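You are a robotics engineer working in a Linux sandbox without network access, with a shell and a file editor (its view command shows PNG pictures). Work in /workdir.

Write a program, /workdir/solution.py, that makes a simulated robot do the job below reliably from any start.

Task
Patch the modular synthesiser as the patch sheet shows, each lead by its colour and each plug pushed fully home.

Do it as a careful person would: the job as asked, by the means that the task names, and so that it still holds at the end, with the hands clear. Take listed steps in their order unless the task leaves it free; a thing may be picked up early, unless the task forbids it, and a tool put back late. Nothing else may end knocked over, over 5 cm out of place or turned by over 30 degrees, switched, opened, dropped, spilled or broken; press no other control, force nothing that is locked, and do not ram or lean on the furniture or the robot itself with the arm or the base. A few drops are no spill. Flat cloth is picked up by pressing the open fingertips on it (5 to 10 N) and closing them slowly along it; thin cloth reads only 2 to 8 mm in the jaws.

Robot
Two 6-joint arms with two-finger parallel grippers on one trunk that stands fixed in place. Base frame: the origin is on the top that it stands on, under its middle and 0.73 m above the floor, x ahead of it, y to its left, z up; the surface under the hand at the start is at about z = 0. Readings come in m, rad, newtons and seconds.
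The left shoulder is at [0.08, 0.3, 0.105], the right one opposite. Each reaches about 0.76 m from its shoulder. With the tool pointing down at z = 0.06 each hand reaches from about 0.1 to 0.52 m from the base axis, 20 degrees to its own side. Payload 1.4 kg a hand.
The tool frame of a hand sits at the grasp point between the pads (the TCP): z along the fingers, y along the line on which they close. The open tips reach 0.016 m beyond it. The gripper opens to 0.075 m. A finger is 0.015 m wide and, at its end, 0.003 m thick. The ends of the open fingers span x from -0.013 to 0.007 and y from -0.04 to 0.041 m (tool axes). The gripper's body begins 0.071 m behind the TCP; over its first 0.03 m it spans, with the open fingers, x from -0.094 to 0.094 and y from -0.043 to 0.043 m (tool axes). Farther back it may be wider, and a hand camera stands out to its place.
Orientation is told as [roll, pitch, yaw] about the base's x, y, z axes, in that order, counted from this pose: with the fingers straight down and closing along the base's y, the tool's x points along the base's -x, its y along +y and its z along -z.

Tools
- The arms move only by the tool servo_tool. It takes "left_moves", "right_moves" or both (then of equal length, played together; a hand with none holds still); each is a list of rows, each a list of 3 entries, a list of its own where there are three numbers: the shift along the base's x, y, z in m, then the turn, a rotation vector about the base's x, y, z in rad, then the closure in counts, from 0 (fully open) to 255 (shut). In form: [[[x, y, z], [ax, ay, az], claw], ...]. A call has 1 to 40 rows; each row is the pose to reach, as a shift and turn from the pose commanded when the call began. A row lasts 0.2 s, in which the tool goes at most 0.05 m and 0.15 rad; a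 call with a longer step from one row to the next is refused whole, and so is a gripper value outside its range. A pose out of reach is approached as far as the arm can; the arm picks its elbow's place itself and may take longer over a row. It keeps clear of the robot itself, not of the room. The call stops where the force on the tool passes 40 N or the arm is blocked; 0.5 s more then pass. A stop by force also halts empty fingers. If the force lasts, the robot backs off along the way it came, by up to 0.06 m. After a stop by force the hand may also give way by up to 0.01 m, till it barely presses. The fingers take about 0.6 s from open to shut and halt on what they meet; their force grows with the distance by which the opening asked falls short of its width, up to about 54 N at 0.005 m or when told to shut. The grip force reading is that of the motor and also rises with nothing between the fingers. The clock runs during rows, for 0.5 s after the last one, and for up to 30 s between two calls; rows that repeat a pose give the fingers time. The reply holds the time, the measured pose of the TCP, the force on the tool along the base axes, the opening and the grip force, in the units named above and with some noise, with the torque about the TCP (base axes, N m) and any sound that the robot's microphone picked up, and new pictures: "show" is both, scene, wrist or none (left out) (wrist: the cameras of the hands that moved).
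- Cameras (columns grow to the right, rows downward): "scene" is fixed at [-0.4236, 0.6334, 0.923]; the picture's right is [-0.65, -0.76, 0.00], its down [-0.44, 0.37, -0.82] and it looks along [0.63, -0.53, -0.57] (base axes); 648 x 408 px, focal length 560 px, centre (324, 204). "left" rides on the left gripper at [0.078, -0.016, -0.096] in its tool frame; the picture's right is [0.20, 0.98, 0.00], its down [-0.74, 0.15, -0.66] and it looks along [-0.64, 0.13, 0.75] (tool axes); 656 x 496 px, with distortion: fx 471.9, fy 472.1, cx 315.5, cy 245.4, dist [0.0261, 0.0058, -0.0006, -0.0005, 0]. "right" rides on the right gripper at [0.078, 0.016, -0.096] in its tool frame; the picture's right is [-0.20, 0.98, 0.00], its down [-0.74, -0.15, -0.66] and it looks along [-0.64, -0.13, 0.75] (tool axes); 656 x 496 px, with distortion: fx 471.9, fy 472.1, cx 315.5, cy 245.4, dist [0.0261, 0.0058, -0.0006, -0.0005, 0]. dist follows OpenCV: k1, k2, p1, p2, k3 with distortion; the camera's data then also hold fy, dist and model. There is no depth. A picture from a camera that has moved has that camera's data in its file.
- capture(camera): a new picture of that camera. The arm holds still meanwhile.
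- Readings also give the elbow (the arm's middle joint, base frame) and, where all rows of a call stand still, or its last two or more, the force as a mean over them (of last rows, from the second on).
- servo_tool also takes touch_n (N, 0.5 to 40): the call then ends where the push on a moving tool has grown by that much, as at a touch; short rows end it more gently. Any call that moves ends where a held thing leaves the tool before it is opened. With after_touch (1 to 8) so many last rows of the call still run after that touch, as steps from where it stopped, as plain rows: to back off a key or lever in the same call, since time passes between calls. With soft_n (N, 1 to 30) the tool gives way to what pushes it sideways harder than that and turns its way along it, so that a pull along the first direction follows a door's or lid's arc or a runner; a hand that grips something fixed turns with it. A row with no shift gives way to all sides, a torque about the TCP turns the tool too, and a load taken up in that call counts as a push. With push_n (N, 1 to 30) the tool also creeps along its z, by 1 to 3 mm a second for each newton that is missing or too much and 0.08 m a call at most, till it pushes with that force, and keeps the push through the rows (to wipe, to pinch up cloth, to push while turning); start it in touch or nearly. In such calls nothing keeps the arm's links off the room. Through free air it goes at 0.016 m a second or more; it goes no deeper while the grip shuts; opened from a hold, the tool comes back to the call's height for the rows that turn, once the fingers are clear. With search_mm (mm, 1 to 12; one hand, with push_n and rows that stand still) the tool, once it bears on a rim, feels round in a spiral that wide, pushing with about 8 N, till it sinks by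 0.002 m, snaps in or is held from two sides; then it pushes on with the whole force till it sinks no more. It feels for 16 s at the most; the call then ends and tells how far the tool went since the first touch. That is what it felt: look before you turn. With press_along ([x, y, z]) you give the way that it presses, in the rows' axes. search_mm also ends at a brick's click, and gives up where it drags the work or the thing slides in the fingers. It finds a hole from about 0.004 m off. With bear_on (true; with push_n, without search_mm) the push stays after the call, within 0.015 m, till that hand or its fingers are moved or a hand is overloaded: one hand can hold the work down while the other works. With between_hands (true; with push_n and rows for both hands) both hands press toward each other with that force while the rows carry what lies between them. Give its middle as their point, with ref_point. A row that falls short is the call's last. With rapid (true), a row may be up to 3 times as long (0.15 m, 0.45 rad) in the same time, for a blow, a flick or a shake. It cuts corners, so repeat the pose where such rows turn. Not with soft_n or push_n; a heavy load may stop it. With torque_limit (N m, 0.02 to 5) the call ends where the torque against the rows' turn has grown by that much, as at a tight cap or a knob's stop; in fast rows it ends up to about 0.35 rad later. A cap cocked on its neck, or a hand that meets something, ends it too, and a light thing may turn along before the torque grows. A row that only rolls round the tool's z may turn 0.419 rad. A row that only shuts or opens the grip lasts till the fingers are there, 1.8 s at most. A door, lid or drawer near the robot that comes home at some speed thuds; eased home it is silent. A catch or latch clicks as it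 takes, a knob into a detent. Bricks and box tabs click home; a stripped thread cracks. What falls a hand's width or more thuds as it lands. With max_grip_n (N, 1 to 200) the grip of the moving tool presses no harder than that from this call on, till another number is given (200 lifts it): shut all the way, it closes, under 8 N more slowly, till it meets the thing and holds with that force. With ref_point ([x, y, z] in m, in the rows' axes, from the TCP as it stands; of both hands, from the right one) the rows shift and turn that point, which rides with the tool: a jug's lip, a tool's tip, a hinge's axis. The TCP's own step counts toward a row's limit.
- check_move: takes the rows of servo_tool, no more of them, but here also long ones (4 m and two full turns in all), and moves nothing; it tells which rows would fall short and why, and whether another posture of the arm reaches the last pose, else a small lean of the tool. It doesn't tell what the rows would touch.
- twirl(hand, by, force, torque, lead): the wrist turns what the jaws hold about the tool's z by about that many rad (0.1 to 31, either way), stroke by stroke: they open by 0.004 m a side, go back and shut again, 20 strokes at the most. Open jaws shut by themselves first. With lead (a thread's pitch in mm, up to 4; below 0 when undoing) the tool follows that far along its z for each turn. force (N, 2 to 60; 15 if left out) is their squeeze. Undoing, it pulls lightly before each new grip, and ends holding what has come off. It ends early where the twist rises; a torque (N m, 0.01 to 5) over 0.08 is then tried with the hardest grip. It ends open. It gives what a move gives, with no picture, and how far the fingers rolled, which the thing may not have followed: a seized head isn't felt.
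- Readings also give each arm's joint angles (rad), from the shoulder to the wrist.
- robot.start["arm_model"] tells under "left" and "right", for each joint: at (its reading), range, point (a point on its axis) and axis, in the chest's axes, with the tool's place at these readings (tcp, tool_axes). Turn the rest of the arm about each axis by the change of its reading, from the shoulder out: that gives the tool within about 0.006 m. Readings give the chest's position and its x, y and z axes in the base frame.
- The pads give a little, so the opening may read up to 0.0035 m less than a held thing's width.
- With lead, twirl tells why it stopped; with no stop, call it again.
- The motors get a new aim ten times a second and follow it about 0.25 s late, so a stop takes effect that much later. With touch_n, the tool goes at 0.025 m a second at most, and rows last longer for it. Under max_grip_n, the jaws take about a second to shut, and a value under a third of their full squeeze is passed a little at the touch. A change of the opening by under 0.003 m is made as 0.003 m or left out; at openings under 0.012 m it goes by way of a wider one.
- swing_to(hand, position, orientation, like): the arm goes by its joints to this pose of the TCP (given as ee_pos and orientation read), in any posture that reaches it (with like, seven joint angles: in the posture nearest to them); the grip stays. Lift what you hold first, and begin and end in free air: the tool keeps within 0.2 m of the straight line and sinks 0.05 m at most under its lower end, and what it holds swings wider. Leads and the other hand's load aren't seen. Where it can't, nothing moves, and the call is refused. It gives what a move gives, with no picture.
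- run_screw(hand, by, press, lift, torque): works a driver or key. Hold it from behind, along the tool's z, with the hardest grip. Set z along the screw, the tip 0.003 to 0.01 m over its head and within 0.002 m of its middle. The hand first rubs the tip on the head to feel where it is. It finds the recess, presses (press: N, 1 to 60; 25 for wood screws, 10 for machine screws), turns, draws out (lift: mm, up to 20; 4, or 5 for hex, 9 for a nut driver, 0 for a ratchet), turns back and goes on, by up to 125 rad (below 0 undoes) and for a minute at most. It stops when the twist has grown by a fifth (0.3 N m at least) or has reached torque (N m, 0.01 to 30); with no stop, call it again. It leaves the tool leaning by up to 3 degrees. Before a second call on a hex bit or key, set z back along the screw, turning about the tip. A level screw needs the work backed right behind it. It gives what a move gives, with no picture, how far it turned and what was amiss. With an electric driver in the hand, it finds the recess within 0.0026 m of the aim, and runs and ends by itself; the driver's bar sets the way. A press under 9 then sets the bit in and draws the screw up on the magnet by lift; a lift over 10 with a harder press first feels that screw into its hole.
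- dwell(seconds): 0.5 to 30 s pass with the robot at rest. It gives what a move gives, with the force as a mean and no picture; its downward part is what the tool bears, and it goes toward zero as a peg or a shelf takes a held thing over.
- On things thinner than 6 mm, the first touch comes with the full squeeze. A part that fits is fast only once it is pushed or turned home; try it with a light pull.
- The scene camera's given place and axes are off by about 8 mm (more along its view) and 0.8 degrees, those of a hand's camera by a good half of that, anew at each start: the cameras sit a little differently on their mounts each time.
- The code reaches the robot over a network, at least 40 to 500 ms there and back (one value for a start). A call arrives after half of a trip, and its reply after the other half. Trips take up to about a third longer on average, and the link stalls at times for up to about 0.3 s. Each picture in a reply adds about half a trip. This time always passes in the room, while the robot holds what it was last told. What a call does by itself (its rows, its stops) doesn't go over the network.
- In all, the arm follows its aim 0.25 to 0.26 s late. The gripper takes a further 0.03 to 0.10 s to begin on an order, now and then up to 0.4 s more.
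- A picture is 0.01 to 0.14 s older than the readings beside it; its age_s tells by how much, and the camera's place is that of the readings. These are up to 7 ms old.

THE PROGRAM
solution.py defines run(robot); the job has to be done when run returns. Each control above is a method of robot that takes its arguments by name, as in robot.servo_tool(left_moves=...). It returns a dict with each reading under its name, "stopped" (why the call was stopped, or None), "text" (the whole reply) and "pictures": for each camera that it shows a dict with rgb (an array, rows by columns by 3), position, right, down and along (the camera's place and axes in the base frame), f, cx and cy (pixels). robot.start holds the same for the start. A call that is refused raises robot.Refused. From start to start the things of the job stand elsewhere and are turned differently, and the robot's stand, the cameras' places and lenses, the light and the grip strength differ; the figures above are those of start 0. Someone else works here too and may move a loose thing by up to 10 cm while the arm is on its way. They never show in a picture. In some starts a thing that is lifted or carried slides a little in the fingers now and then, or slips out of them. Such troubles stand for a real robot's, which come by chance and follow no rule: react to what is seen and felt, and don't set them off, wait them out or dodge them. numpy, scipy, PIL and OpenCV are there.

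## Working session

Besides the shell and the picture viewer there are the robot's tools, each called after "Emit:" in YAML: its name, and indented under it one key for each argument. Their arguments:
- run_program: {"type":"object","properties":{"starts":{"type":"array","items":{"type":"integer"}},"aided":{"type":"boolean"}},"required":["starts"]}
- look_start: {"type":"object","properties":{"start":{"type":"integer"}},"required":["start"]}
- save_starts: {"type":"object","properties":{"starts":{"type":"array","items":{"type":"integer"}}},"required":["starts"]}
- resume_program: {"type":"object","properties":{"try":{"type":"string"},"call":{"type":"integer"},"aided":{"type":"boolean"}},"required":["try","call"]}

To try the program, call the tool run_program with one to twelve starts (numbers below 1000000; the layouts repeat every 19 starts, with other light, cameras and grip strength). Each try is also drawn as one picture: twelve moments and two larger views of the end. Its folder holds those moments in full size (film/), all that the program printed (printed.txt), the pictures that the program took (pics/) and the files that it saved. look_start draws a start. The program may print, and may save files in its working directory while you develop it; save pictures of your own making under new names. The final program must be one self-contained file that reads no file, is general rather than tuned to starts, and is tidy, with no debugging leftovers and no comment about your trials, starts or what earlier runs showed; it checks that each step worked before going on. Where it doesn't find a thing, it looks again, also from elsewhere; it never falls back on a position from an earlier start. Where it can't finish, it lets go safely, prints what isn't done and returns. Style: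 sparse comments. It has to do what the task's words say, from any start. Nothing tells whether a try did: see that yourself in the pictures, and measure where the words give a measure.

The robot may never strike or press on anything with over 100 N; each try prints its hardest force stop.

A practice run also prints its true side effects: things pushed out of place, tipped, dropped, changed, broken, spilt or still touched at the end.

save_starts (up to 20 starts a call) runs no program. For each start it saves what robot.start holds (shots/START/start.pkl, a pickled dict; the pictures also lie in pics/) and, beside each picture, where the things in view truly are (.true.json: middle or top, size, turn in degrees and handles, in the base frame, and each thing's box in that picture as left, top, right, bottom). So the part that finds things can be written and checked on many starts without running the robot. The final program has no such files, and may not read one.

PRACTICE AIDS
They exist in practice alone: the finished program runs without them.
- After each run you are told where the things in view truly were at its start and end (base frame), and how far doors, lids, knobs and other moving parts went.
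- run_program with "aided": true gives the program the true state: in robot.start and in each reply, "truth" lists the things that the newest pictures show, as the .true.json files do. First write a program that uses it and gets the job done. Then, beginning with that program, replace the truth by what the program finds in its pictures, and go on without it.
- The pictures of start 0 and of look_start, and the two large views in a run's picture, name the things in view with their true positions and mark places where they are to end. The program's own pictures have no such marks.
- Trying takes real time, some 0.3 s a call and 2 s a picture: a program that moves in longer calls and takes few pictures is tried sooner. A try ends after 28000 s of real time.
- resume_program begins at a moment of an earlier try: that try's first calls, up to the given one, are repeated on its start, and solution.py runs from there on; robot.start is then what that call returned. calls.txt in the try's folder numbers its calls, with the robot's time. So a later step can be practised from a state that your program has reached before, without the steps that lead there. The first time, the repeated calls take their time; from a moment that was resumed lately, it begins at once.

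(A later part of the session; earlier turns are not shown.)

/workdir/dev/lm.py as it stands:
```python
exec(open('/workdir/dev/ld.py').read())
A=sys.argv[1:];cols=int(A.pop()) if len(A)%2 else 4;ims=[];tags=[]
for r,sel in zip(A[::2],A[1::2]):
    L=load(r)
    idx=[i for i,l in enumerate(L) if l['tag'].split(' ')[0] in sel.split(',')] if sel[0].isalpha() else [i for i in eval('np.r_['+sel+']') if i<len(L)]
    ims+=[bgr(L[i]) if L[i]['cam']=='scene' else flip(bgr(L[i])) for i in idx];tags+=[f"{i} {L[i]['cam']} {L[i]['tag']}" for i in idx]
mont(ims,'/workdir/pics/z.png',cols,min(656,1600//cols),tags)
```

Emit:
run_program:
  starts: [98,95,96,97,99,100,101,102,103,104,105,113]

```text
start 98: the program ran to its end; ended at 1561 s after 878 calls; force stops 1, the hardest at 40 N; side effects: none; picture: runs/041_start98/film.png
truly, at the start (base frame, m): red patch lead middle [0.449, 0.485, 0.003]; red patch plug middle [0.461, 0.383, 0.006], turned -162.0 degrees; red patch plug middle [0.501, 0.396, 0.006], turned -162.0 degrees; yellow patch lead middle [0.548, -0.285, 0.003]; blue patch lead middle [0.517, -0.33, 0.005]; blue patch plug middle [0.468, -0.238, 0.006], turned -161.0 degrees; blue patch plug middle [0.513, -0.229, 0.006], turned -167.0 degrees; green patch lead middle [0.38, 0.448, 0.003]; green patch plug middle [0.37, 0.346, 0.006], turned -173.0 degrees; green patch plug middle [0.412, 0.351, 0.006], turned -173.0 degrees; orange patch lead middle [0.377, -0.319, 0.003]; orange patch plug middle [0.37, -0.217, 0.006], turned 172.0 degrees; orange patch plug middle [0.412, -0.223, 0.006], turned 172.0 degrees; purple patch lead middle [0.561, 0.444, 0.003]; purple patch plug middle [0.538, 0.345, 0.006], turned 179.0 degrees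; purple patch plug middle [0.58, 0.344, 0.006], turned 179.0 degrees
truly, at the end (base frame, m): red patch lead middle [0.332, 0.108, 0.102]; red patch plug middle [0.303, 0.09, 0.064], turned 78.0 degrees; red patch plug middle [0.313, 0.193, 0.063], turned 129.0 degrees; yellow patch lead middle [0.306, 0.066, 0.092]; yellow patch plug middle [0.298, 0.038, 0.063], turned 11.0 degrees; yellow patch plug middle [0.271, 0.145, 0.063], turned -38.0 degrees; blue patch lead middle [0.248, 0.011, 0.083]; blue patch plug middle [0.293, -0.014, 0.063], turned -134.0 degrees; blue patch plug middle [0.261, 0.041, 0.063], turned -122.0 degrees; green patch lead middle [0.269, 0.023, 0.081]; green patch plug middle [0.266, 0.093, 0.063], turned -71.0 degrees; green patch plug middle [0.251, -0.062, 0.063], turned 106.0 degrees; orange patch lead middle [0.251, -0.035, 0.159]; orange patch plug middle [0.288, -0.066, 0.063], turned 3.0 degrees; orange patch plug middle [0.219, -0.007, 0.063], turned -127.0 degrees; purple patch lead middle [0.283, 0.068, 0.098]
12 seated; 8 fails

start 95: the program ran to its end; ended at 1647 s after 900 calls; force stops 1, the hardest at 40 N; side effects: none; picture: runs/041_start95/film.png
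truly, at the start (base frame, m): red patch lead middle [0.497, 0.305, 0.003]; red patch plug middle [0.519, 0.205, 0.006], turned -158.0 degrees; red patch plug middle [0.551, 0.219, 0.006], turned -158.0 degrees; yellow patch lead middle [0.601, -0.458, 0.004]; yellow patch plug middle [0.603, -0.36, 0.006], turned 163.0 degrees; yellow patch plug middle [0.644, -0.361, 0.006], turned 167.0 degrees; blue patch lead middle [0.55, -0.437, 0.004]; blue patch plug middle [0.518, -0.339, 0.006], turned -174.0 degrees; blue patch plug middle [0.56, -0.336, 0.006], turned -173.0 degrees; green patch lead middle [0.446, 0.31, 0.004]; green patch plug middle [0.427, 0.21, 0.006], turned 178.0 degrees; green patch plug middle [0.45, 0.211, 0.006], turned 173.0 degrees; orange patch lead middle [0.48, -0.47, 0.003]; orange patch plug middle [0.428, -0.382, 0.006], turned -161.0 degrees; orange patch plug middle [0.468, -0.368, 0.006], turned -161.0 degrees; purple patch lead middle [0.634, 0.3, 0.003]
truly, at the end (base frame, m): red patch lead middle [0.346, -0.025, 0.093]; red patch plug middle [0.346, -0.038, 0.063], turned 81.0 degrees; red patch plug middle [0.339, 0.065, 0.063], turned 124.0 degrees; yellow patch lead middle [0.347, -0.063, 0.104]; yellow patch plug middle [0.35, -0.09, 0.063], turned 66.0 degrees; yellow patch plug middle [0.306, 0.011, 0.063], turned 166.0 degrees; blue patch lead middle [0.308, -0.122, 0.084]; blue patch plug middle [0.313, -0.093, 0.063], turned 121.0 degrees; blue patch plug middle [0.354, -0.142, 0.063], turned 48.0 degrees; green patch lead middle [0.343, -0.116, 0.092]; green patch plug middle [0.309, -0.041, 0.063], turned -57.0 degrees; green patch plug middle [0.321, -0.196, 0.063], turned 103.0 degrees; orange patch lead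 middle [0.32, -0.185, 0.151]; orange patch plug middle [0.357, -0.193, 0.063], turned 24.0 degrees; orange patch plug middle [0.28, -0.147, 0.063], turned -128.0 degrees; purple patch lead middle [0.257, -0.091, 0.087]
12 seated; 8 fails

start 96: the program ran to its end; ended at 1211 s after 650 calls; force stops 1, the hardest at 40 N; side effects: none; picture: runs/041_start96/film.png
truly, at the start (base frame, m): red patch lead middle [0.497, 0.434, 0.003]; red patch plug middle [0.48, 0.333, 0.006], turned -178.0 degrees; red patch plug middle [0.522, 0.334, 0.006], turned -178.0 degrees; yellow patch lead middle [0.597, -0.288, 0.003]; blue patch lead middle [0.523, -0.294, 0.003]; blue patch plug middle [0.479, -0.201, 0.006], turned -166.0 degrees; blue patch plug middle [0.52, -0.191, 0.006], turned -166.0 degrees; green patch lead middle [0.362, 0.477, 0.003]; green patch plug middle [0.377, 0.376, 0.006], turned -160.0 degrees; green patch plug middle [0.416, 0.39, 0.006], turned -160.0 degrees; orange patch lead middle [0.428, -0.337, 0.003]; orange patch plug middle [0.385, -0.244, 0.006], turned -167.0 degrees; orange patch plug middle [0.426, -0.235, 0.006], turned -167.0 degrees; purple patch lead middle [0.596, 0.453, 0.003]; purple patch plug middle [0.557, 0.359, 0.006], turned 169.0 degrees; purple patch plug middle [0.598, 0.351, 0.006], turned 169.0 degrees
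truly, at the end (base frame, m): red patch lead middle [0.307, 0.164, 0.12]; red patch plug middle [0.268, 0.127, 0.063], turned 71.0 degrees; red patch plug middle [0.267, 0.23, 0.063], turned 125.0 degrees; yellow patch lead middle [0.258, 0.093, 0.101]; yellow patch plug middle [0.269, 0.075, 0.063], turned 68.0 degrees; yellow patch plug middle [0.231, 0.178, 0.063], turned 146.0 degrees; blue patch lead middle [0.229, 0.002, 0.085]; blue patch plug middle [0.269, 0.023, 0.063], turned -124.0 degrees; blue patch plug middle [0.232, 0.074, 0.063], turned -163.0 degrees; green patch lead middle [0.236, 0.066, 0.091]; green patch plug middle [0.233, -0.03, 0.063], turned 73.0 degrees; green patch plug middle [0.231, 0.126, 0.063], turned 169.0 degrees; orange patch lead middle [0.248, -0.025, 0.09]; orange patch plug middle [0.195, 0.022, 0.063], turned -114.0 degrees; orange patch plug middle [0.27, -0.029, 0.063], turned -47.0 degrees; purple patch lead middle [0.249, 0.103, 0.116]
12 seated; 2 fails

start 97: the program ran to its end; ended at 1286 s after 643 calls; force stops 0; side effects: none; picture: runs/041_start97/film.png
truly, at the start (base frame, m): red patch lead middle [0.421, 0.352, 0.003]; red patch plug middle [0.402, 0.251, 0.006], turned -179.0 degrees; red patch plug middle [0.444, 0.252, 0.006], turned -179.0 degrees; yellow patch lead middle [0.534, -0.461, 0.003]; yellow patch plug middle [0.496, -0.366, 0.006], turned -170.0 degrees; yellow patch plug middle [0.537, -0.359, 0.006], turned -170.0 degrees; blue patch lead middle [0.453, -0.415, 0.003]; blue patch plug middle [0.41, -0.322, 0.006], turned -167.0 degrees; blue patch plug middle [0.451, -0.312, 0.006], turned -167.0 degrees; green patch lead middle [0.329, 0.35, 0.003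]; green patch plug middle [0.326, 0.247, 0.006], turned -170.0 degrees; green patch plug middle [0.367, 0.255, 0.006], turned -170.0 degrees; orange patch lead middle [0.353, -0.389, 0.003]; orange patch plug middle [0.332, -0.289, 0.006], turned 180.0 degrees; orange patch plug middle [0.374, -0.289, 0.006], turned -180.0 degrees; purple patch lead middle [0.558, 0.387, 0.003]
truly, at the end (base frame, m): red patch lead middle [0.232, 0.036, 0.138]; red patch plug middle [0.224, 0.001, 0.063], turned 59.0 degrees; red patch plug middle [0.23, 0.105, 0.063], turned 105.0 degrees; yellow patch lead middle [0.239, 0.011, 0.096]; yellow patch plug middle [0.19, 0.055, 0.063], turned 30.0 degrees; yellow patch plug middle [0.221, -0.051, 0.063], turned 134.0 degrees; blue patch lead middle [0.227, -0.033, 0.095]; blue patch plug middle [0.184, -0.049, 0.063], turned -43.0 degrees; blue patch plug middle [0.217, -0.103, 0.063], turned -108.0 degrees; green patch lead middle [0.167, -0.054, 0.087]; green patch plug middle [0.187, 0.003, 0.063], turned -20.0 degrees; green patch plug middle [0.177, -0.152, 0.063], turned 119.0 degrees; orange patch lead middle [0.161, -0.146, 0.152]; orange patch plug middle [0.214, -0.154, 0.063], turned -6.0 degrees; orange patch plug middle [0.144, -0.098, 0.063], turned -104.0 degrees; purple patch lead middle [0.205, -0.016, 0.117]
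truly, parts that move: cooler cool button slides from 0 (shut) to 1 (open) mm: -0 at the start, -0 to -0 on the way, -0 at the end
12 seated; 3 fails

start 99: the program ran to its end; ended at 1443 s after 816 calls; force stops 0; side effects: none; picture: runs/041_start99/film.png
truly, at the start (base frame, m): red patch lead middle [0.476, 0.348, 0.003]; red patch plug middle [0.466, 0.246, 0.006], turned -174.0 degrees; red patch plug middle [0.508, 0.251, 0.006], turned -174.0 degrees; yellow patch lead middle [0.548, -0.384, 0.003]; yellow patch plug middle [0.545, -0.282, 0.006], turned 170.0 degrees; yellow patch plug middle [0.586, -0.289, 0.006], turned 170.0 degrees; blue patch lead middle [0.492, -0.397, 0.003]; blue patch plug middle [0.46, -0.3, 0.006], turned -173.0 degrees; blue patch plug middle [0.502, -0.295, 0.006], turned -173.0 degrees; green patch lead middle [0.386, 0.371, 0.003]; green patch plug middle [0.368, 0.27, 0.006], turned -178.0 degrees; green patch plug middle [0.41, 0.271, 0.006], turned -178.0 degrees; orange patch lead middle [0.391, -0.428, 0.003]; orange patch plug middle [0.38, -0.326, 0.006], turned 174.0 degrees; orange patch plug middle [0.422, -0.33, 0.006], turned 174.0 degrees; purple patch lead middle [0.586, 0.337, 0.003]
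truly, at the end (base frame, m): red patch lead middle [0.3, 0.047, 0.077]; red patch plug middle [0.253, 0.102, 0.063], turned 115.0 degrees; red patch plug middle [0.266, -0.001, 0.063], turned -159.0 degrees; yellow patch lead middle [0.286, -0.019, 0.083]; yellow patch plug middle [0.223, 0.046, 0.063], turned -105.0 degrees; yellow patch plug middle [0.273, -0.052, 0.063], turned -107.0 degrees; blue patch lead middle [0.259, -0.125, 0.089]; blue patch plug middle [0.28, -0.104, 0.063], turned -81.0 degrees; blue patch plug middle [0.236, -0.057, 0.063], turned -150.0 degrees; green patch lead middle [0.275, -0.072, 0.085]; green patch plug middle [0.23, -0.006, 0.063], turned -52.0 degrees; green patch plug middle [0.249, -0.16, 0.063], turned 99.0 degrees; orange patch lead middle [0.247, -0.141, 0.159]; orange patch plug middle [0.206, -0.113, 0.063], turned -111.0 degrees; purple patch lead middle [0.25, -0.032, 0.108]; purple patch plug middle [0.186, 0.042, 0.063], turned 128.0 degrees
12 seated; 9 fails

start 100: the program ran to its end; ended at 3416 s after 1534 calls; force stops 3, the hardest at 40 N; side effects: synth board was pushed out of place; picture: runs/041_start100/film.png
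truly, at the start (base frame, m): red patch lead middle [0.392, 0.388, 0.005]; red patch plug middle [0.421, 0.291, 0.006], turned -153.0 degrees; red patch plug middle [0.451, 0.303, 0.006], turned -156.0 degrees; yellow patch lead middle [0.55, -0.411, 0.003]; yellow patch plug middle [0.501, -0.321, 0.006], turned -164.0 degrees; yellow patch plug middle [0.541, -0.309, 0.006], turned -164.0 degrees; blue patch lead middle [0.431, -0.412, 0.003]; blue patch plug middle [0.406, -0.313, 0.006], turned -178.0 degrees; blue patch plug middle [0.448, -0.311, 0.006], turned -178.0 degrees; green patch lead middle [0.376, 0.329, 0.006]; green patch plug middle [0.33, 0.236, 0.006], turned 164.0 degrees; green patch plug middle [0.374, 0.227, 0.006], turned 169.0 degrees; orange patch lead middle [0.353, -0.389, 0.003]; orange patch plug middle [0.332, -0.289, 0.006], turned 180.0 degrees; orange patch plug middle [0.374, -0.289, 0.006], turned -180.0 degrees; purple patch lead middle [0.508, 0.389, 0.003]
truly, at the end (base frame, m): red patch lead middle [0.214, 0.147, 0.021]; red patch plug middle [0.164, 0.146, 0.006], turned -54.0 degrees; red patch plug middle [0.268, 0.187, 0.008], turned 67.0 degrees; yellow patch lead middle [0.246, 0.213, 0.029]; yellow patch plug middle [0.237, 0.194, 0.008], turned 156.0 degrees; yellow patch plug middle [0.327, 0.226, 0.009], turned 23.0 degrees; blue patch lead middle [0.309, -0.089, 0.099]; blue patch plug middle [0.25, -0.106, 0.063], turned -91.0 degrees; blue patch plug middle [0.294, -0.152, 0.063], turned -126.0 degrees; green patch lead middle [0.294, -0.111, 0.093]; green patch plug middle [0.243, -0.054, 0.063], turned 33.0 degrees; green patch plug middle [0.264, -0.208, 0.064], turned -2.0 degrees; orange patch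 lead middle [0.24, -0.232, 0.101]; orange patch plug middle [0.221, -0.162, 0.063], turned 51.0 degrees; purple patch lead middle [0.315, 0.181, 0.011]; purple patch plug middle [0.228, 0.212, 0.009], turned 100.0 degrees
truly, parts that move: cooler swing button slides from 0 (shut) to 1 (open) mm: -0 at the start, -0 to -0 on the way, -0 at the end; cooler cool button slides from 0 (shut) to 1 (open) mm: -0 at the start, -0 to -0 on the way, -0 at the end; cooler speed button slides from 0 (shut) to 1 (open) mm: -0 at the start, -0 to -0 on the way, -0 at the end; cooler power button slides from 0 (shut) to 1 (open) mm: -0 at the start, -0 to -0 on the way, -0 at the end
Not done: 2 plug(s) of the red lead.
Not done: 2 plug(s) of the yellow lead.
Not done: 2 plug(s) of the purple lead.
Not done: 1 plug(s) of the orange lead.
5 seated; 50 fails
gave up {14: 'green', 10: 'blue', 8: 'blue', 12: 'orange', 6: 'green'}

start 101: the program ran to its end; ended at 1138 s after 676 calls; force stops 1, the hardest at 40 N; side effects: none; picture: runs/041_start101/film.png
truly, at the start (base frame, m): red patch lead middle [0.572, 0.397, 0.003]; red patch plug middle [0.557, 0.296, 0.006], turned -176.0 degrees; red patch plug middle [0.599, 0.299, 0.006], turned -176.0 degrees; yellow patch lead middle [0.691, -0.406, 0.003]; yellow patch plug middle [0.645, -0.315, 0.006], turned -165.0 degrees; yellow patch plug middle [0.685, -0.304, 0.006], turned -165.0 degrees; blue patch lead middle [0.583, -0.387, 0.003]; blue patch plug middle [0.555, -0.288, 0.006], turned -176.0 degrees; blue patch plug middle [0.597, -0.285, 0.006], turned -176.0 degrees; green patch lead middle [0.511, 0.4, 0.003]; green patch plug middle [0.479, 0.302, 0.006], turned 173.0 degrees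; green patch plug middle [0.52, 0.298, 0.006], turned 173.0 degrees; orange patch lead middle [0.503, -0.339, 0.003]; orange patch plug middle [0.482, -0.239, 0.006], turned 180.0 degrees; orange patch plug middle [0.524, -0.239, 0.006], turned -180.0 degrees; purple patch lead middle [0.647, 0.396, 0.003]
truly, at the end (base frame, m): red patch lead middle [0.415, 0.059, 0.092]; red patch plug middle [0.376, 0.037, 0.063], turned 94.0 degrees; red patch plug middle [0.383, 0.14, 0.063], turned 127.0 degrees; yellow patch lead middle [0.401, 0.027, 0.09]; yellow patch plug middle [0.343, 0.091, 0.063], turned -143.0 degrees; yellow patch plug middle [0.373, -0.015, 0.063], turned -76.0 degrees; blue patch lead middle [0.403, -0.032, 0.112]; blue patch plug middle [0.37, -0.067, 0.063], turned -126.0 degrees; blue patch plug middle [0.337, -0.013, 0.063], turned -168.0 degrees; green patch lead middle [0.377, -0.032, 0.096]; green patch plug middle [0.33, -0.117, 0.063], turned 127.0 degrees; green patch plug middle [0.339, 0.039, 0.063], turned 98.0 degrees; orange patch lead middle [0.345, -0.113, 0.084]; orange patch plug middle [0.296, -0.063, 0.063], turned -107.0 degrees; orange patch plug middle [0.367, -0.119, 0.063], turned -18.0 degrees; purple patch lead middle [0.357, 0.01, 0.113]
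truly, parts that move: cooler swing button slides from 0 (shut) to 1 (open) mm: -0 at the start, -0 to -0 on the way, -0 at the end
12 seated; 1 fails

start 102: the program ran to its end; ended at 1644 s after 864 calls; force stops 0; side effects: none; picture: runs/041_start102/film.png
truly, at the start (base frame, m): red patch lead middle [0.463, 0.427, 0.003]; red patch plug middle [0.466, 0.325, 0.006], turned -166.0 degrees; red patch plug middle [0.506, 0.335, 0.006], turned -166.0 degrees; yellow patch lead middle [0.545, -0.344, 0.006]; yellow patch plug middle [0.57, -0.239, 0.006], turned 158.0 degrees; yellow patch plug middle [0.609, -0.269, 0.006], turned 156.0 degrees; blue patch lead middle [0.525, -0.341, 0.003]; blue patch plug middle [0.456, -0.271, 0.006], turned -150.0 degrees; blue patch plug middle [0.495, -0.237, 0.006], turned -158.0 degrees; green patch lead middle [0.364, 0.437, 0.003]; green patch plug middle [0.37, 0.335, 0.006], turned -165.0 degrees; green patch plug middle [0.41, 0.346, 0.006], turned -165.0 degrees; orange patch lead middle [0.398, -0.29, 0.003]; orange patch plug middle [0.385, -0.188, 0.006], turned 175.0 degrees; orange patch plug middle [0.427, -0.191, 0.006], turned 175.0 degrees; purple patch lead middle [0.532, 0.505, 0.003]
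truly, at the end (base frame, m): red patch lead middle [0.327, 0.136, 0.092]; red patch plug middle [0.293, 0.101, 0.063], turned 86.0 degrees; red patch plug middle [0.284, 0.204, 0.064], turned 89.0 degrees; yellow patch lead middle [0.323, 0.103, 0.088]; yellow patch plug middle [0.252, 0.15, 0.063], turned -141.0 degrees; yellow patch plug middle [0.297, 0.049, 0.063], turned -81.0 degrees; blue patch lead middle [0.311, 0.06, 0.119]; blue patch plug middle [0.26, 0.046, 0.063], turned -81.0 degrees; blue patch plug middle [0.301, -0.003, 0.063], turned -126.0 degrees; green patch lead middle [0.302, 0.036, 0.097]; green patch plug middle [0.268, -0.057, 0.063], turned 86.0 degrees; green patch plug middle [0.256, 0.098, 0.063], turned 176.0 degrees; orange patch lead middle [0.282, -0.01, 0.153]; orange patch plug middle [0.305, -0.054, 0.063], turned 15.0 degrees; orange patch plug middle [0.227, -0.009, 0.063], turned -129.0 degrees; purple patch lead middle [0.274, 0.062, 0.112]
truly, parts that move: cooler swing button slides from 0 (shut) to 1 (open) mm: -0 at the start, -0 to -0 on the way, -0 at the end
12 seated; 5 fails

start 103: the program ran to its end; ended at 1108 s after 648 calls; force stops 0; side effects: none; picture: runs/041_start103/film.png
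truly, at the start (base frame, m): red patch lead middle [0.584, 0.445, 0.005]; red patch plug middle [0.565, 0.344, 0.006], turned 179.0 degrees; red patch plug middle [0.608, 0.345, 0.006], turned -177.0 degrees; yellow patch lead middle [0.703, -0.379, 0.003]; yellow patch plug middle [0.665, -0.283, 0.006], turned -170.0 degrees; yellow patch plug middle [0.707, -0.276, 0.006], turned -170.0 degrees; blue patch lead middle [0.587, -0.363, 0.003]; blue patch plug middle [0.583, -0.261, 0.006], turned 171.0 degrees; blue patch plug middle [0.625, -0.267, 0.006], turned 171.0 degrees; green patch lead middle [0.548, 0.423, 0.003]; green patch plug middle [0.483, 0.343, 0.006], turned 153.0 degrees; green patch plug middle [0.521, 0.324, 0.006], turned 152.0 degrees; orange patch lead middle [0.473, -0.345, 0.003]; orange patch plug middle [0.489, -0.244, 0.006], turned 159.0 degrees; orange patch plug middle [0.528, -0.258, 0.006], turned 159.0 degrees; purple patch lead middle [0.66, 0.441, 0.003]
truly, at the end (base frame, m): red patch lead middle [0.43, 0.085, 0.116]; red patch plug middle [0.382, 0.053, 0.063], turned 95.0 degrees; red patch plug middle [0.395, 0.156, 0.063], turned 125.0 degrees; yellow patch lead middle [0.366, 0.02, 0.093]; yellow patch plug middle [0.376, 0.001, 0.063], turned 105.0 degrees; yellow patch plug middle [0.352, 0.109, 0.063], turned 145.0 degrees; blue patch lead middle [0.394, 0.008, 0.111]; blue patch plug middle [0.339, 0.006, 0.063], turned -105.0 degrees; blue patch plug middle [0.37, -0.05, 0.063], turned -130.0 degrees; green patch lead middle [0.367, -0.013, 0.088]; green patch plug middle [0.345, 0.058, 0.063], turned -56.0 degrees; green patch plug middle [0.326, -0.097, 0.063], turned 102.0 degrees; orange patch lead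 middle [0.342, -0.092, 0.085]; orange patch plug middle [0.296, -0.041, 0.063], turned -120.0 degrees; orange patch plug middle [0.363, -0.101, 0.063], turned -69.0 degrees; purple patch lead middle [0.366, 0.026, 0.12]
12 seated; 1 fails

start 104: the program ran to its end; ended at 1173 s after 645 calls; force stops 0; side effects: none; picture: runs/041_start104/film.png
truly, at the start (base frame, m): red patch lead middle [0.552, 0.393, 0.003]; red patch plug middle [0.518, 0.302, 0.006], turned 159.0 degrees; red patch plug middle [0.557, 0.287, 0.006], turned 159.0 degrees; yellow patch lead middle [0.597, -0.347, 0.003]; yellow patch plug middle [0.603, -0.245, 0.006], turned 165.0 degrees; yellow patch plug middle [0.644, -0.256, 0.006], turned 165.0 degrees; blue patch lead middle [0.524, -0.392, 0.003]; blue patch plug middle [0.502, -0.292, 0.006], turned -179.0 degrees; blue patch plug middle [0.544, -0.292, 0.006], turned -179.0 degrees; green patch lead middle [0.424, 0.384, 0.003]; green patch plug middle [0.429, 0.282, 0.006], turned -166.0 degrees; green patch plug middle [0.469, 0.292, 0.006], turned -166.0 degrees; orange patch lead middle [0.418, -0.353, 0.003]; orange patch plug middle [0.426, -0.251, 0.006], turned 164.0 degrees; orange patch plug middle [0.466, -0.262, 0.006], turned 164.0 degrees; purple patch lead middle [0.6, 0.46, 0.003]
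truly, at the end (base frame, m): red patch lead middle [0.377, 0.103, 0.085]; red patch plug middle [0.328, 0.159, 0.063], turned 99.0 degrees; red patch plug middle [0.332, 0.056, 0.063], turned -155.0 degrees; yellow patch lead middle [0.352, 0.061, 0.089]; yellow patch plug middle [0.293, 0.106, 0.063], turned 12.0 degrees; yellow patch plug middle [0.334, 0.004, 0.063], turned -91.0 degrees; blue patch lead middle [0.304, -0.055, 0.1]; blue patch plug middle [0.337, -0.048, 0.063], turned -110.0 degrees; blue patch plug middle [0.297, 0.002, 0.063], turned -143.0 degrees; green patch lead middle [0.341, -0.015, 0.093]; green patch plug middle [0.295, 0.054, 0.063], turned 118.0 degrees; orange patch lead middle [0.289, -0.117, 0.136]; orange patch plug middle [0.339, -0.1, 0.063], turned 66.0 degrees; orange patch plug middle [0.263, -0.052, 0.063], turned -129.0 degrees; purple patch lead middle [0.268, -0.01, 0.118]; purple patch plug middle [0.256, 0.104, 0.064], turned 124.0 degrees
12 seated; 0 fails

start 105: the program ran to its end; ended at 1300 s after 727 calls; force stops 1, the hardest at 40 N; side effects: none; picture: runs/041_start105/film.png
truly, at the start (base frame, m): red patch lead middle [0.605, 0.411, 0.003]; red patch plug middle [0.577, 0.313, 0.006], turned 176.0 degrees; red patch plug middle [0.619, 0.31, 0.006], turned 176.0 degrees; yellow patch lead middle [0.696, -0.336, 0.003]; yellow patch plug middle [0.668, -0.237, 0.006], turned -176.0 degrees; yellow patch plug middle [0.71, -0.234, 0.006], turned -176.0 degrees; blue patch lead middle [0.549, -0.343, 0.003]; blue patch plug middle [0.569, -0.242, 0.006], turned 157.0 degrees; blue patch plug middle [0.608, -0.259, 0.006], turned 157.0 degrees; green patch lead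 middle [0.5, 0.404, 0.003]; green patch plug middle [0.477, 0.304, 0.006], turned 179.0 degrees; green patch plug middle [0.519, 0.303, 0.006], turned 179.0 degrees; orange patch lead middle [0.504, -0.37, 0.004]; orange patch plug middle [0.49, -0.266, 0.006], turned 179.0 degrees; orange patch plug middle [0.533, -0.274, 0.006], turned 175.0 degrees; purple patch lead middle [0.671, 0.432, 0.003]
truly, at the end (base frame, m): red patch lead middle [0.389, 0.07, 0.1]; red patch plug middle [0.395, 0.16, 0.063], turned 130.0 degrees; red patch plug middle [0.39, 0.057, 0.063], turned -137.0 degrees; yellow patch lead middle [0.383, 0.024, 0.103]; yellow patch plug middle [0.388, 0.005, 0.063], turned 100.0 degrees; yellow patch plug middle [0.355, 0.11, 0.063], turned 158.0 degrees; blue patch lead middle [0.361, -0.065, 0.086]; blue patch plug middle [0.385, -0.047, 0.063], turned -95.0 degrees; blue patch plug middle [0.351, 0.006, 0.063], turned -161.0 degrees; green patch lead middle [0.378, -0.019, 0.088]; green patch plug middle [0.353, 0.058, 0.063], turned -63.0 degrees; green patch plug middle [0.346, -0.097, 0.063], turned 111.0 degrees; orange patch lead middle [0.357, -0.105, 0.08]; orange patch plug middle [0.311, -0.044, 0.063], turned -109.0 degrees; orange patch plug middle [0.383, -0.099, 0.063], turned -57.0 degrees; purple patch lead middle [0.368, 0.032, 0.117]
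12 seated; 3 fails

start 113: the program ran to its end; ended at 2294 s after 1207 calls; force stops 0; side effects: none; picture: runs/041_start113/film.png
truly, at the start (base frame, m): red patch lead middle [0.512, 0.414, 0.003]; yellow patch lead middle [0.657, -0.363, 0.003]; yellow patch plug middle [0.61, -0.278, 0.006], turned -154.0 degrees; yellow patch plug middle [0.648, -0.259, 0.006], turned -154.0 degrees; blue patch lead middle [0.515, -0.385, 0.003]; blue patch plug middle [0.517, -0.282, 0.006], turned 167.0 degrees; blue patch plug middle [0.558, -0.292, 0.006], turned 167.0 degrees; green patch lead middle [0.453, 0.395, 0.003]; green patch plug middle [0.429, 0.296, 0.006], turned 178.0 degrees; green patch plug middle [0.471, 0.294, 0.006], turned 178.0 degrees; orange patch lead middle [0.453, -0.345, 0.003]; orange patch plug middle [0.429, -0.245, 0.006], turned -178.0 degrees; orange patch plug middle [0.471, -0.244, 0.006], turned -178.0 degrees; purple patch lead middle [0.58, 0.408, 0.003]; cooler swing button middle [0.377, -0.619, 0.03], slid to -0.0 (shut 0.0, open 0.001); modular synthesiser middle [0.3, 0.027, 0.037], turned -94.0 degrees
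truly, at the end (base frame, m): red patch lead middle [0.364, 0.082, 0.093]; red patch plug middle [0.323, 0.053, 0.063], turned 104.0 degrees; red patch plug middle [0.33, 0.157, 0.063], turned 121.0 degrees; yellow patch lead middle [0.353, 0.053, 0.091]; yellow patch plug middle [0.29, 0.108, 0.063], turned -125.0 degrees; blue patch lead middle [0.35, 0.003, 0.105]; blue patch plug middle [0.282, 0.004, 0.063], turned 32.0 degrees; green patch lead middle [0.292, 0.001, 0.088]; green patch plug middle [0.286, 0.056, 0.063], turned -59.0 degrees; green patch plug middle [0.274, -0.099, 0.063], turned -161.0 degrees; orange patch lead middle [0.29, -0.099, 0.079]; orange patch plug middle [0.241, -0.045, 0.063], turned -109.0 degrees; orange patch plug middle [0.311, -0.102, 0.063], turned -65.0 degrees; purple patch lead middle [0.303, 0.033, 0.106]; purple patch plug middle [0.252, 0.111, 0.063], turned 103.0 degrees; purple patch plug middle [0.278, -0.048, 0.063], turned 144.0 degrees
truly, parts that move: cooler swing button slides from 0 (shut) to 1 (open) mm: -0 at the start, -0 to -0 on the way, -0 at the end; cooler cool button slides from 0 (shut) to 1 (open) mm: -0 at the start, -0 to -0 on the way, -0 at the end; cooler speed button slides from 0 (shut) to 1 (open) mm: -0 at the start, -0 to -0 on the way, -0 at the end
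12 seated; 15 fails
```

```bash
cd /workdir; python3 dev/s.py 041_start100 | cut -c1-200 | head -60; head -30 runs/041_start100/notes.txt | cut -c1-220
```

```text
== 041_start100 5 seated; 50 fails
53 red p25 f H76/2 H84/2 l g10.8 (-0,27,54°) W (-12,21,26° s22) (-18,3,46° s22) (-2,9,15° s22) (-14,2,68° s21) laid R5 FAIL
86 red p36 f H60/0 l g10.6 (-4,28,56°) W (-13,12,51° s20) (-18,2,59° s23) (-12,20,26° s22) (-12,12,44° s21) laid R1 FAIL
117 red p46 f H60/0 l g10.6 (-6,15,98° s24) (-4,28,57° s26) W (-12,15,39° s20) (-17,3,51° s23) (-4,12,16° s22) (-4,13,16° s20) laid R0 FAIL
150 red p57 f H60/1 l l l l? staged g0.0 R0 FAIL
172 red p63 f H60/0 l l l l l? g10.8 (-2,24,56°) W (-15,13,54° s20) (-17,10,79° s22) (-5,10,18° s20) (-13,10,45° s19) laid R1 FAIL
214 red p76 f f H60/0 l l l l? staged g0.0 R0 FAIL
238 yellow p83 f H76/2 l staged g10.6 handed OK
258 yellow p86 f H32/1 H60/0 l l retreat R0 FAIL
276 yellow p92 f H60/0 l l l l? staged g10.8 (-4,26,53°) W (-12,12,38° s19) (-13,-5,45° s22) (-15,15,46° s19) (-14,15,42° s18) laid R0 FAIL
316 yellow p104 f H60/2 H68/2 l? staged g10.6 (5,27,62° s21) (4,29,59°) too laid R0 FAIL
338 yellow p110 f H60/0 l l l l? staged g10.6 (-9,28,58° s24) W (-14,4,70° s21) (-14,-2,39° s19) (-12,9,42° s19) (-12,8,43° s19) laid R0 FAIL
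378 yellow p122 f H60/1 H60/1 l? staged g10.1 (12,34,52° s23) (10,39,66°) too laid R0 FAIL
400 yellow p128 f H60/2 <oor> RS <oor> RS l <oor> RS deeper <oor> RS g0.0 R1 FAIL
415 green p132 f H60/0 l g10.8 handed OK
434 green p135 f H60/0 l g10.8 (3,17,62°) W-nofind R5 W (-6,26,31°) I14az-30... @1.0 v-5 P27 snap OK
475 green p147 f H68/1 l g12.5 (4,17,62°) <thud> W (-20,10,34° s23) laid R3 FAIL
499 green p154 f f H60-none R1 FAIL
507 green p158 f H68/1 H68-none R3 FAIL
515 green p162 f H60/4 H-60/10 H68/1 R35 FAIL
525 green p167 unplug g6.6 missed R2 FAIL
534 green p169 f f H68-none R2 FAIL
542 blue p173 f H68/1 l g5.9 laid R1 FAIL
559 blue p177 f H84/4 R0 FAIL
565 blue p180 f H68/1 l g10.8 (5,17,63°) W (-1,22,23°) I10az-30... @1.0 v-4 P15 snap OK
599 blue p190 f H84/3 l staged g10.6 (7,10,62°) W (-6,21,34°) I8az-30... @0.2 v-3 v-8 P15 snap OK
634 purple p201 f <blocked leant 11 N> RS TRAVEL H84/2 R5 FAIL
641 purple p203 f H84/2 H84/2 l l g10.8 (-1,28,53°) W (-18,4,44° s19) (-18,4,44° s20) (-14,-1,52° s21) (-3,10,16° s19) laid R0 FAIL
677 purple p215 f H68/3 l? staged deeper g0.0 R0 FAIL
693 purple p218 f H68/3 l? staged deeper g0.0 R15 FAIL
709 purple p221 f H60/2 H68/3 l l l l l? staged g10.1 (-13,27,99° s21) (-17,7,67° s22) (-8,19,100° s21) (-13,17,72° s24) laid R0 FAIL
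747 purple p233 f H60/0 l? <force on 40 N> RS staged g10.8 (-9,19,79° s23) (-1,29,60° s23) (-8,17,79° s22) (-11,22,76° s23) laid R0 FAIL
771 orange p240 f H32/0 H60/0 l g10.8 (0,17,61°) W-nofind R6 W (-3,19,28°) I12az-30..... @0.8 v-2 v-8 P15 snap OK
818 orange p256 f10 R1 FAIL
840 orange p267 f6 H-90/9 l g10.8 laid R1 FAIL
866 orange p276 f H76/2 H84/2 l g10.8 (2,11,74°) W <left the tool> RS (-15,-0,44° s19) R1 FAIL
890 orange p284 f f H60/6 H60/23 R0 FAIL
900 orange p289 f H60/4 H46/10 H60/11 l deeper g0.0 R0 FAIL
920 orange p295 f R0 FAIL i i
930 red p299 f H60/1 l g10.8 (-2,25,52° s24) W (-16,2,42° s19) (1,16,64° s26) W (-12,2,38° s23) (-7,-4,31° s22) (-18,10,73° s22) (7,35,26° s24) laid R8 FAIL
970 red p312 f H68/3 l l l l l? staged g10.1 (-5,12,40° s22) (16,21,65° s23) (-6,22,102° s24) (-3,33,56° s28) W <left the tool> RS (-9,19,59° s15) R0 FAIL
1011 red p325 f H84/4 l staged g10.3 (5,28,57°) too laid R1 FAIL
1030 red p330 f H32/0 R0 FAIL
1036 red p333 f H60/2 H-60/37 H84/2 R1 FAIL
1046 red p338 f H32/1 R1 FAIL
1052 yellow p341 f H84/3 H76/5 l? staged deeper <force on 40 N> RS g11.0 R0 FAIL
1072 yellow p346 f H84/2 H84/3 l? staged g10.6 (3,28,31° s23) (7,13,79° s26) W (-4,12,26° s20) (3,17,74° s25) W <left the tool> RS (14,12,75° s23) R1 FAIL
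1108 yellow p357 f H60/0 l l l l l? g10.8 (-6,26,51°) W (-7,23,41° s26) I3az23 lostTrue R2 (21,14,80° s27) (-15,10,56° s23) (-8,26,57° s23) laid R1 FAIL
1157 yellow p372 f H76/1 l g11.0 (4,12,85°) W (-9,22,52°) W (-14,4,42° s22) (8,10,35° s20) (-4,15,50° s23) (1,9,46° s22) laid R1 FAIL
1195 yellow p384 f H32/0 l l l l g11.4 (-3,13,50°) W (-12,20,36°) I3az21 lostTrue R2 (-15,23,80°) W (-10,12,39° s25) I3az3... stir.. @0.9 v-2 v-2... @0.6 v-1 v-1.. @2.0 v0 v-0.. @1.4 v0 v-0 lostFalse 
1305 yellow p424 f H60/3 H60/3 l? staged deeper g0.0 R1 FAIL
1323 green p428 f4 H84/3 l l l l l? g10.6 (3,27,53°) too laid R2 FAIL
1357 green p439 f10 R6 FAIL
1382 green p450 f H-90/8 l g10.8 laid R1 FAIL
1436 green p454 f H76/2 l staged g10.6 (4,15,77°) W (-6,24,20°) I6az-30.... @1.0 v-5 P22 snap OK
1472 purple p465 f H60/0 l l l l l? staged shallow g9.7 laid R6 FAIL
1504 purple p472 f H60/0 H84/2 H68/28 l? <force on 40 N> RS staged deeper g0.0 R6 FAIL
1524 purple p477 f H60/4 H84-none R0 FAIL
[5 c10 t11] calib 3.102 1.03
[6 c12 t14] calib 24.33 2.803
[7 c14 t17] calib 26.37 2.742
[8 c16 t20] calib 25.18 3.31
[9 c18 t22] calib 25.4 4.266
[9 c18 t22] eye 5 [ 76.6 -16.7 -96. ] [0.936  0.9874 1.0867]
[9 c19 t26] calib 25.4 4.266
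[11 c23 t31] calib 25.49 3.59
[12 c25 t34] calib 25.49 3.458
[13 c27 t37] calib 25.41 3.295
[14 c29 t40] calib 24.61 3.783
[15 c31 t43] calib 24.78 3.582
[15 c31 t43] eye 5 [ 73.6  18.1 -88.2] [0.9761 0.9836 1.0426]
[15 c32 t47] calib 23.9 3.745
[15 c32 t47] panel [217.1 -40.8  52. ] 2.7 [-0.6  0.9 -1.4  3.2 -2.9 -0.6] [-2.  -1.3  2.2  3.1 -0.7  0.5]
[16 c34 t51] sheet ({}, array([268.7, -20.9, 109.5]), np.float64(-0.5))
[17 c36 t53] sheet ({}, array([270.5, -19.2, 109.1]), np.float64(-0.6))
[18 c38 t55] sheet ({'red': [0, 5], 'yellow': [3, 7], 'purple': [4, 11], 'green': [6, 14], 'blue': [8, 10], 'orange': [12, 13]}, array([270. , -18.9, 109.7]), np.float64(-0.7))
[19 c40 t57] sheet ({}, array([268.6, -21.2, 109.4]), np.float64(-0.7))
[20 c42 t60] sheet ({'red': [0, 5], 'yellow': [3, 7], 'purple': [4, 11], 'green': [6, 14], 'blue': [8, 10], 'orange': [12, 13]}, array([269.6, -19. , 108.5]), np.float64(-0.8))
[24 c53 t94] leads {'red': array([409.7, 281.4,   5.8]), 'green': array([366.3, 221.2,   5.8]), 'purple': array([487.8, 281. ,   5.8]), 'yellow': array([ 480. , -335. ,    5.8]), 'blue': array([ 383.1, -324.6,    5.8]), 
[24 c53 t94] table -1 [ 79. 597. 456.]
[24 c53 t94] CHECKPOINT 53 red
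[25 c55 t98] find red [409.7 281.4   5.8] True [(array([440.7, 292.4,   5.8]), np.float64(-56.4), np.float64(0.0)), (array([411.5, 282. ,   5.8]), np.float64(-72.6), np.float64(0.0))] []
[26 c57 t105] hover x cost 1.614 76 [ 0.24 -0.09 -0.97] skew 12 (array([216.3, 321.7, -46.2]), array([6.4, 8.9, 0. ]), np.float64(-63.7), np.float64(0.0))
[27 c59 t109] hover x cost 2 84 [ 0.1  -0.   -0.99] skew 0 (array([215.1, 321.5, -46.2]), array([-1.2, -0.3,  0. ]), np.float64(-63.0), np.float64(0.0))
[28 c63 t115]    low (array([ 2.9, -1.6, -0.2]), np.float64(0.5), np.float64(0.0)) [1.2 0.8 6.9]
[28 c64 t118] gripped p=[411.6 295.1  17.3] z=[ 0.05 -0.11 -0.99] F=[0.3 1.9 8.4] open=0.0108 gf=52.1
[29 c66 t120] hold [-0.4 -3.2 27. ] [53.9  0.5] 33.3 [1. 1. 1. 0. 0.] 0.0108 
[30 c69 t129] wipe (0.045, array([12. ,  8.9])) 26 found [ 3.4  1.3 -6.8]
```

View /workdir/runs/041_start100/film.png

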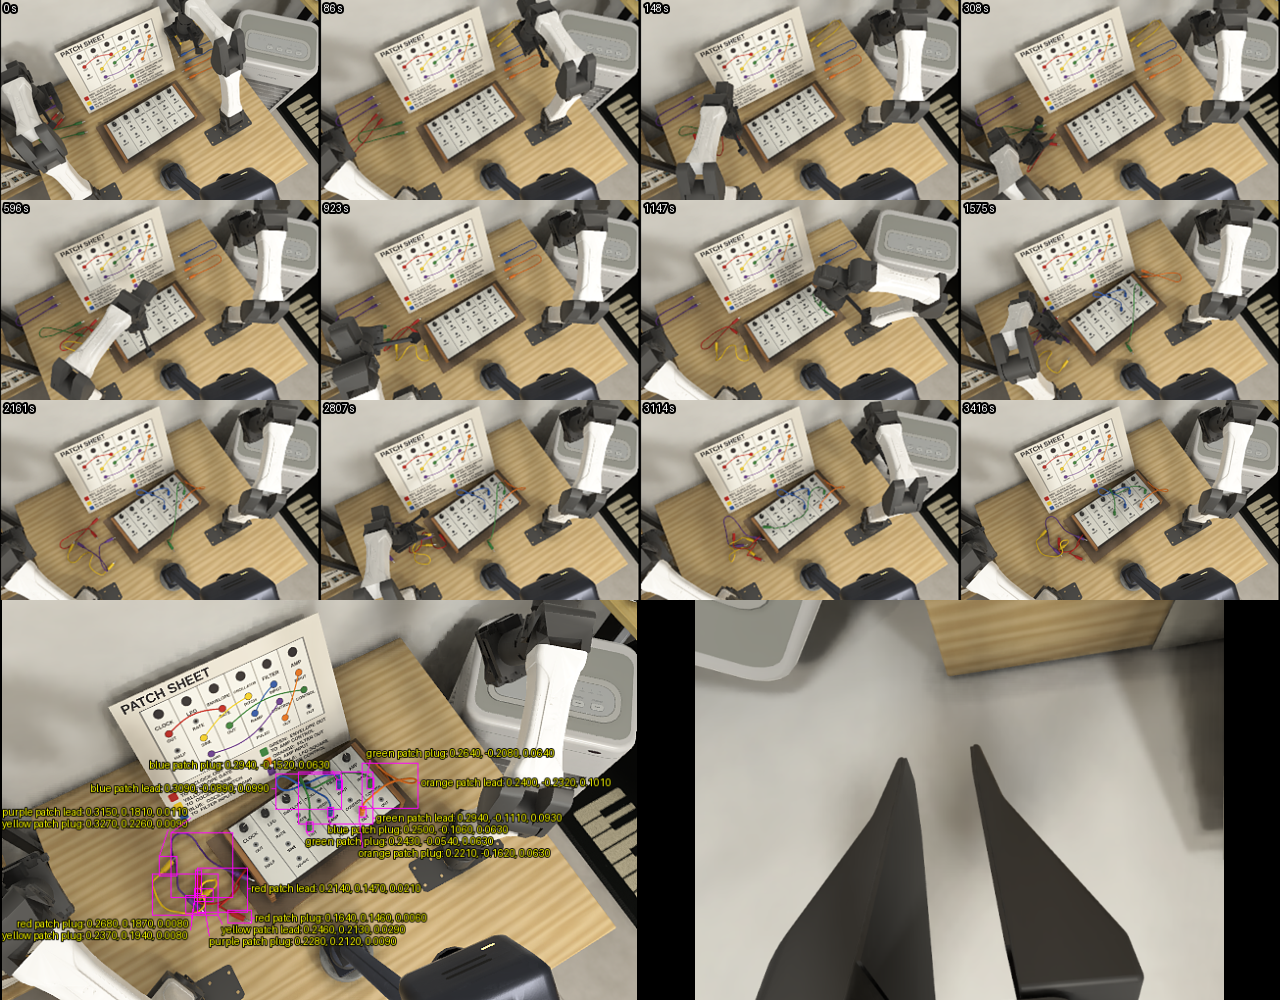

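```bash
cd /workdir && cat dev/ld.py; python3 dev/lm.py 041_start100 0,5,6,7,8,28 3; cat runs/041_start100/pics/000_left.json | head -c 900; ls runs/041_start100/pics | head -8
```

```text
def D(*a): print(*a)
mm=lambda v:np.round(np.asarray(v)*1000,1);deg=lambda v:np.round(np.degrees(v),1)
import glob as _g
for _f in sorted(_g.glob('/workdir/src/*.py')): exec(compile(open(_f).read(),_f,'exec'))
import pickle,sys,time,glob,re;sys.path.insert(0,'/workdir/dev');from mont import mont
np.set_printoptions(precision=4,suppress=True,linewidth=200)
def rundir(r): return glob.glob(f'/workdir/runs/{r}')[0] if glob.glob(f'/workdir/runs/{r}') else glob.glob(f'/workdir/runs/{r}*')[0]
def load(r):
    L=pickle.load(open(rundir(r)+'/log.pkl','rb'))
    for l in L: l['dir']=rundir(r)
    return L
ST=pickle.load(open('/workdir/shots/9/start.pkl','rb'))
def pic(l):
    p=l['pictures'][l['cam']]
    if 'rgb' not in p: p=dict(p,rgb=cv2.imread(sorted(glob.glob(l['dir']+'/pics/*.png'),key=lambda f:int(re.findall(r'(\d+)_\w+.png',f)[0]))[l['k']-l['total']])[...,::-1].copy())
    return p
def armof(l):
    rd=dict(ST);rd['arm_model']=l.get('arm_model',rd['arm_model']);a=Arm(None,l['cam'],rd);rd.update(l);p,R=l['pose']
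    q=a.read_joints();a.offsets=a.chain.inverse(p,R,q,0,-1)[0]-q;a.eye=R.T@(l['vp']-p);a.eye_axes=R.T@l['vR'];a.gains=l['gains'];return a
def vw(l): return armof(l).view(pic(l))
def bgr(l): return np.ascontiguousarray(pic(l)['rgb'][...,::-1])
def flip(im): return np.ascontiguousarray(im[::-1,::-1])
def draw_plug(im,o,ce,ax,col=(255,255,0)):
    uv,d,seen=o.band(ce,ax,0.5,1);ok=o.view.inside(uv)
    im[uv[ok,1],uv[ok,0]]=(0,0,255);im[uv[seen,1],uv[seen,0]]=col
    cv2.circle(im,tuple(o.view.pixels(ce+PIN_END*ax).round().astype(int)),1,col,-1)
def ckpt(run,call):
    class U(pickle.Unpickler):
        def find_class(s,m,n): return globals()[n] if n in('Job','Arm','Chain','Panel','Room') else super().find_class(m,n)
    j=U(open(rundir(run)+f'/ck{call}.pkl','rb')).load();j.panel.cells=Panel().cells;return j
{"position": [0.3225, 0.2798, 0.2168], "right": [-0.2021, 0.9794, -0.0069], "down": [0.7458, 0.1584, 0.6471], "along": [0.6347, 0.1255, -0.7625], "f": 471.9, "cx": 315.5, "cy": 245.4, "fy": 472.1, "dist": [0.0261, 0.0058, -0.0006, -0.0005, 0], "model": "radial", "age_s": 0.126}000_left.json
000_left.png
000_right.json
000_right.png
000_scene.json
000_scene.png
002_left.json
002_left.png
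```

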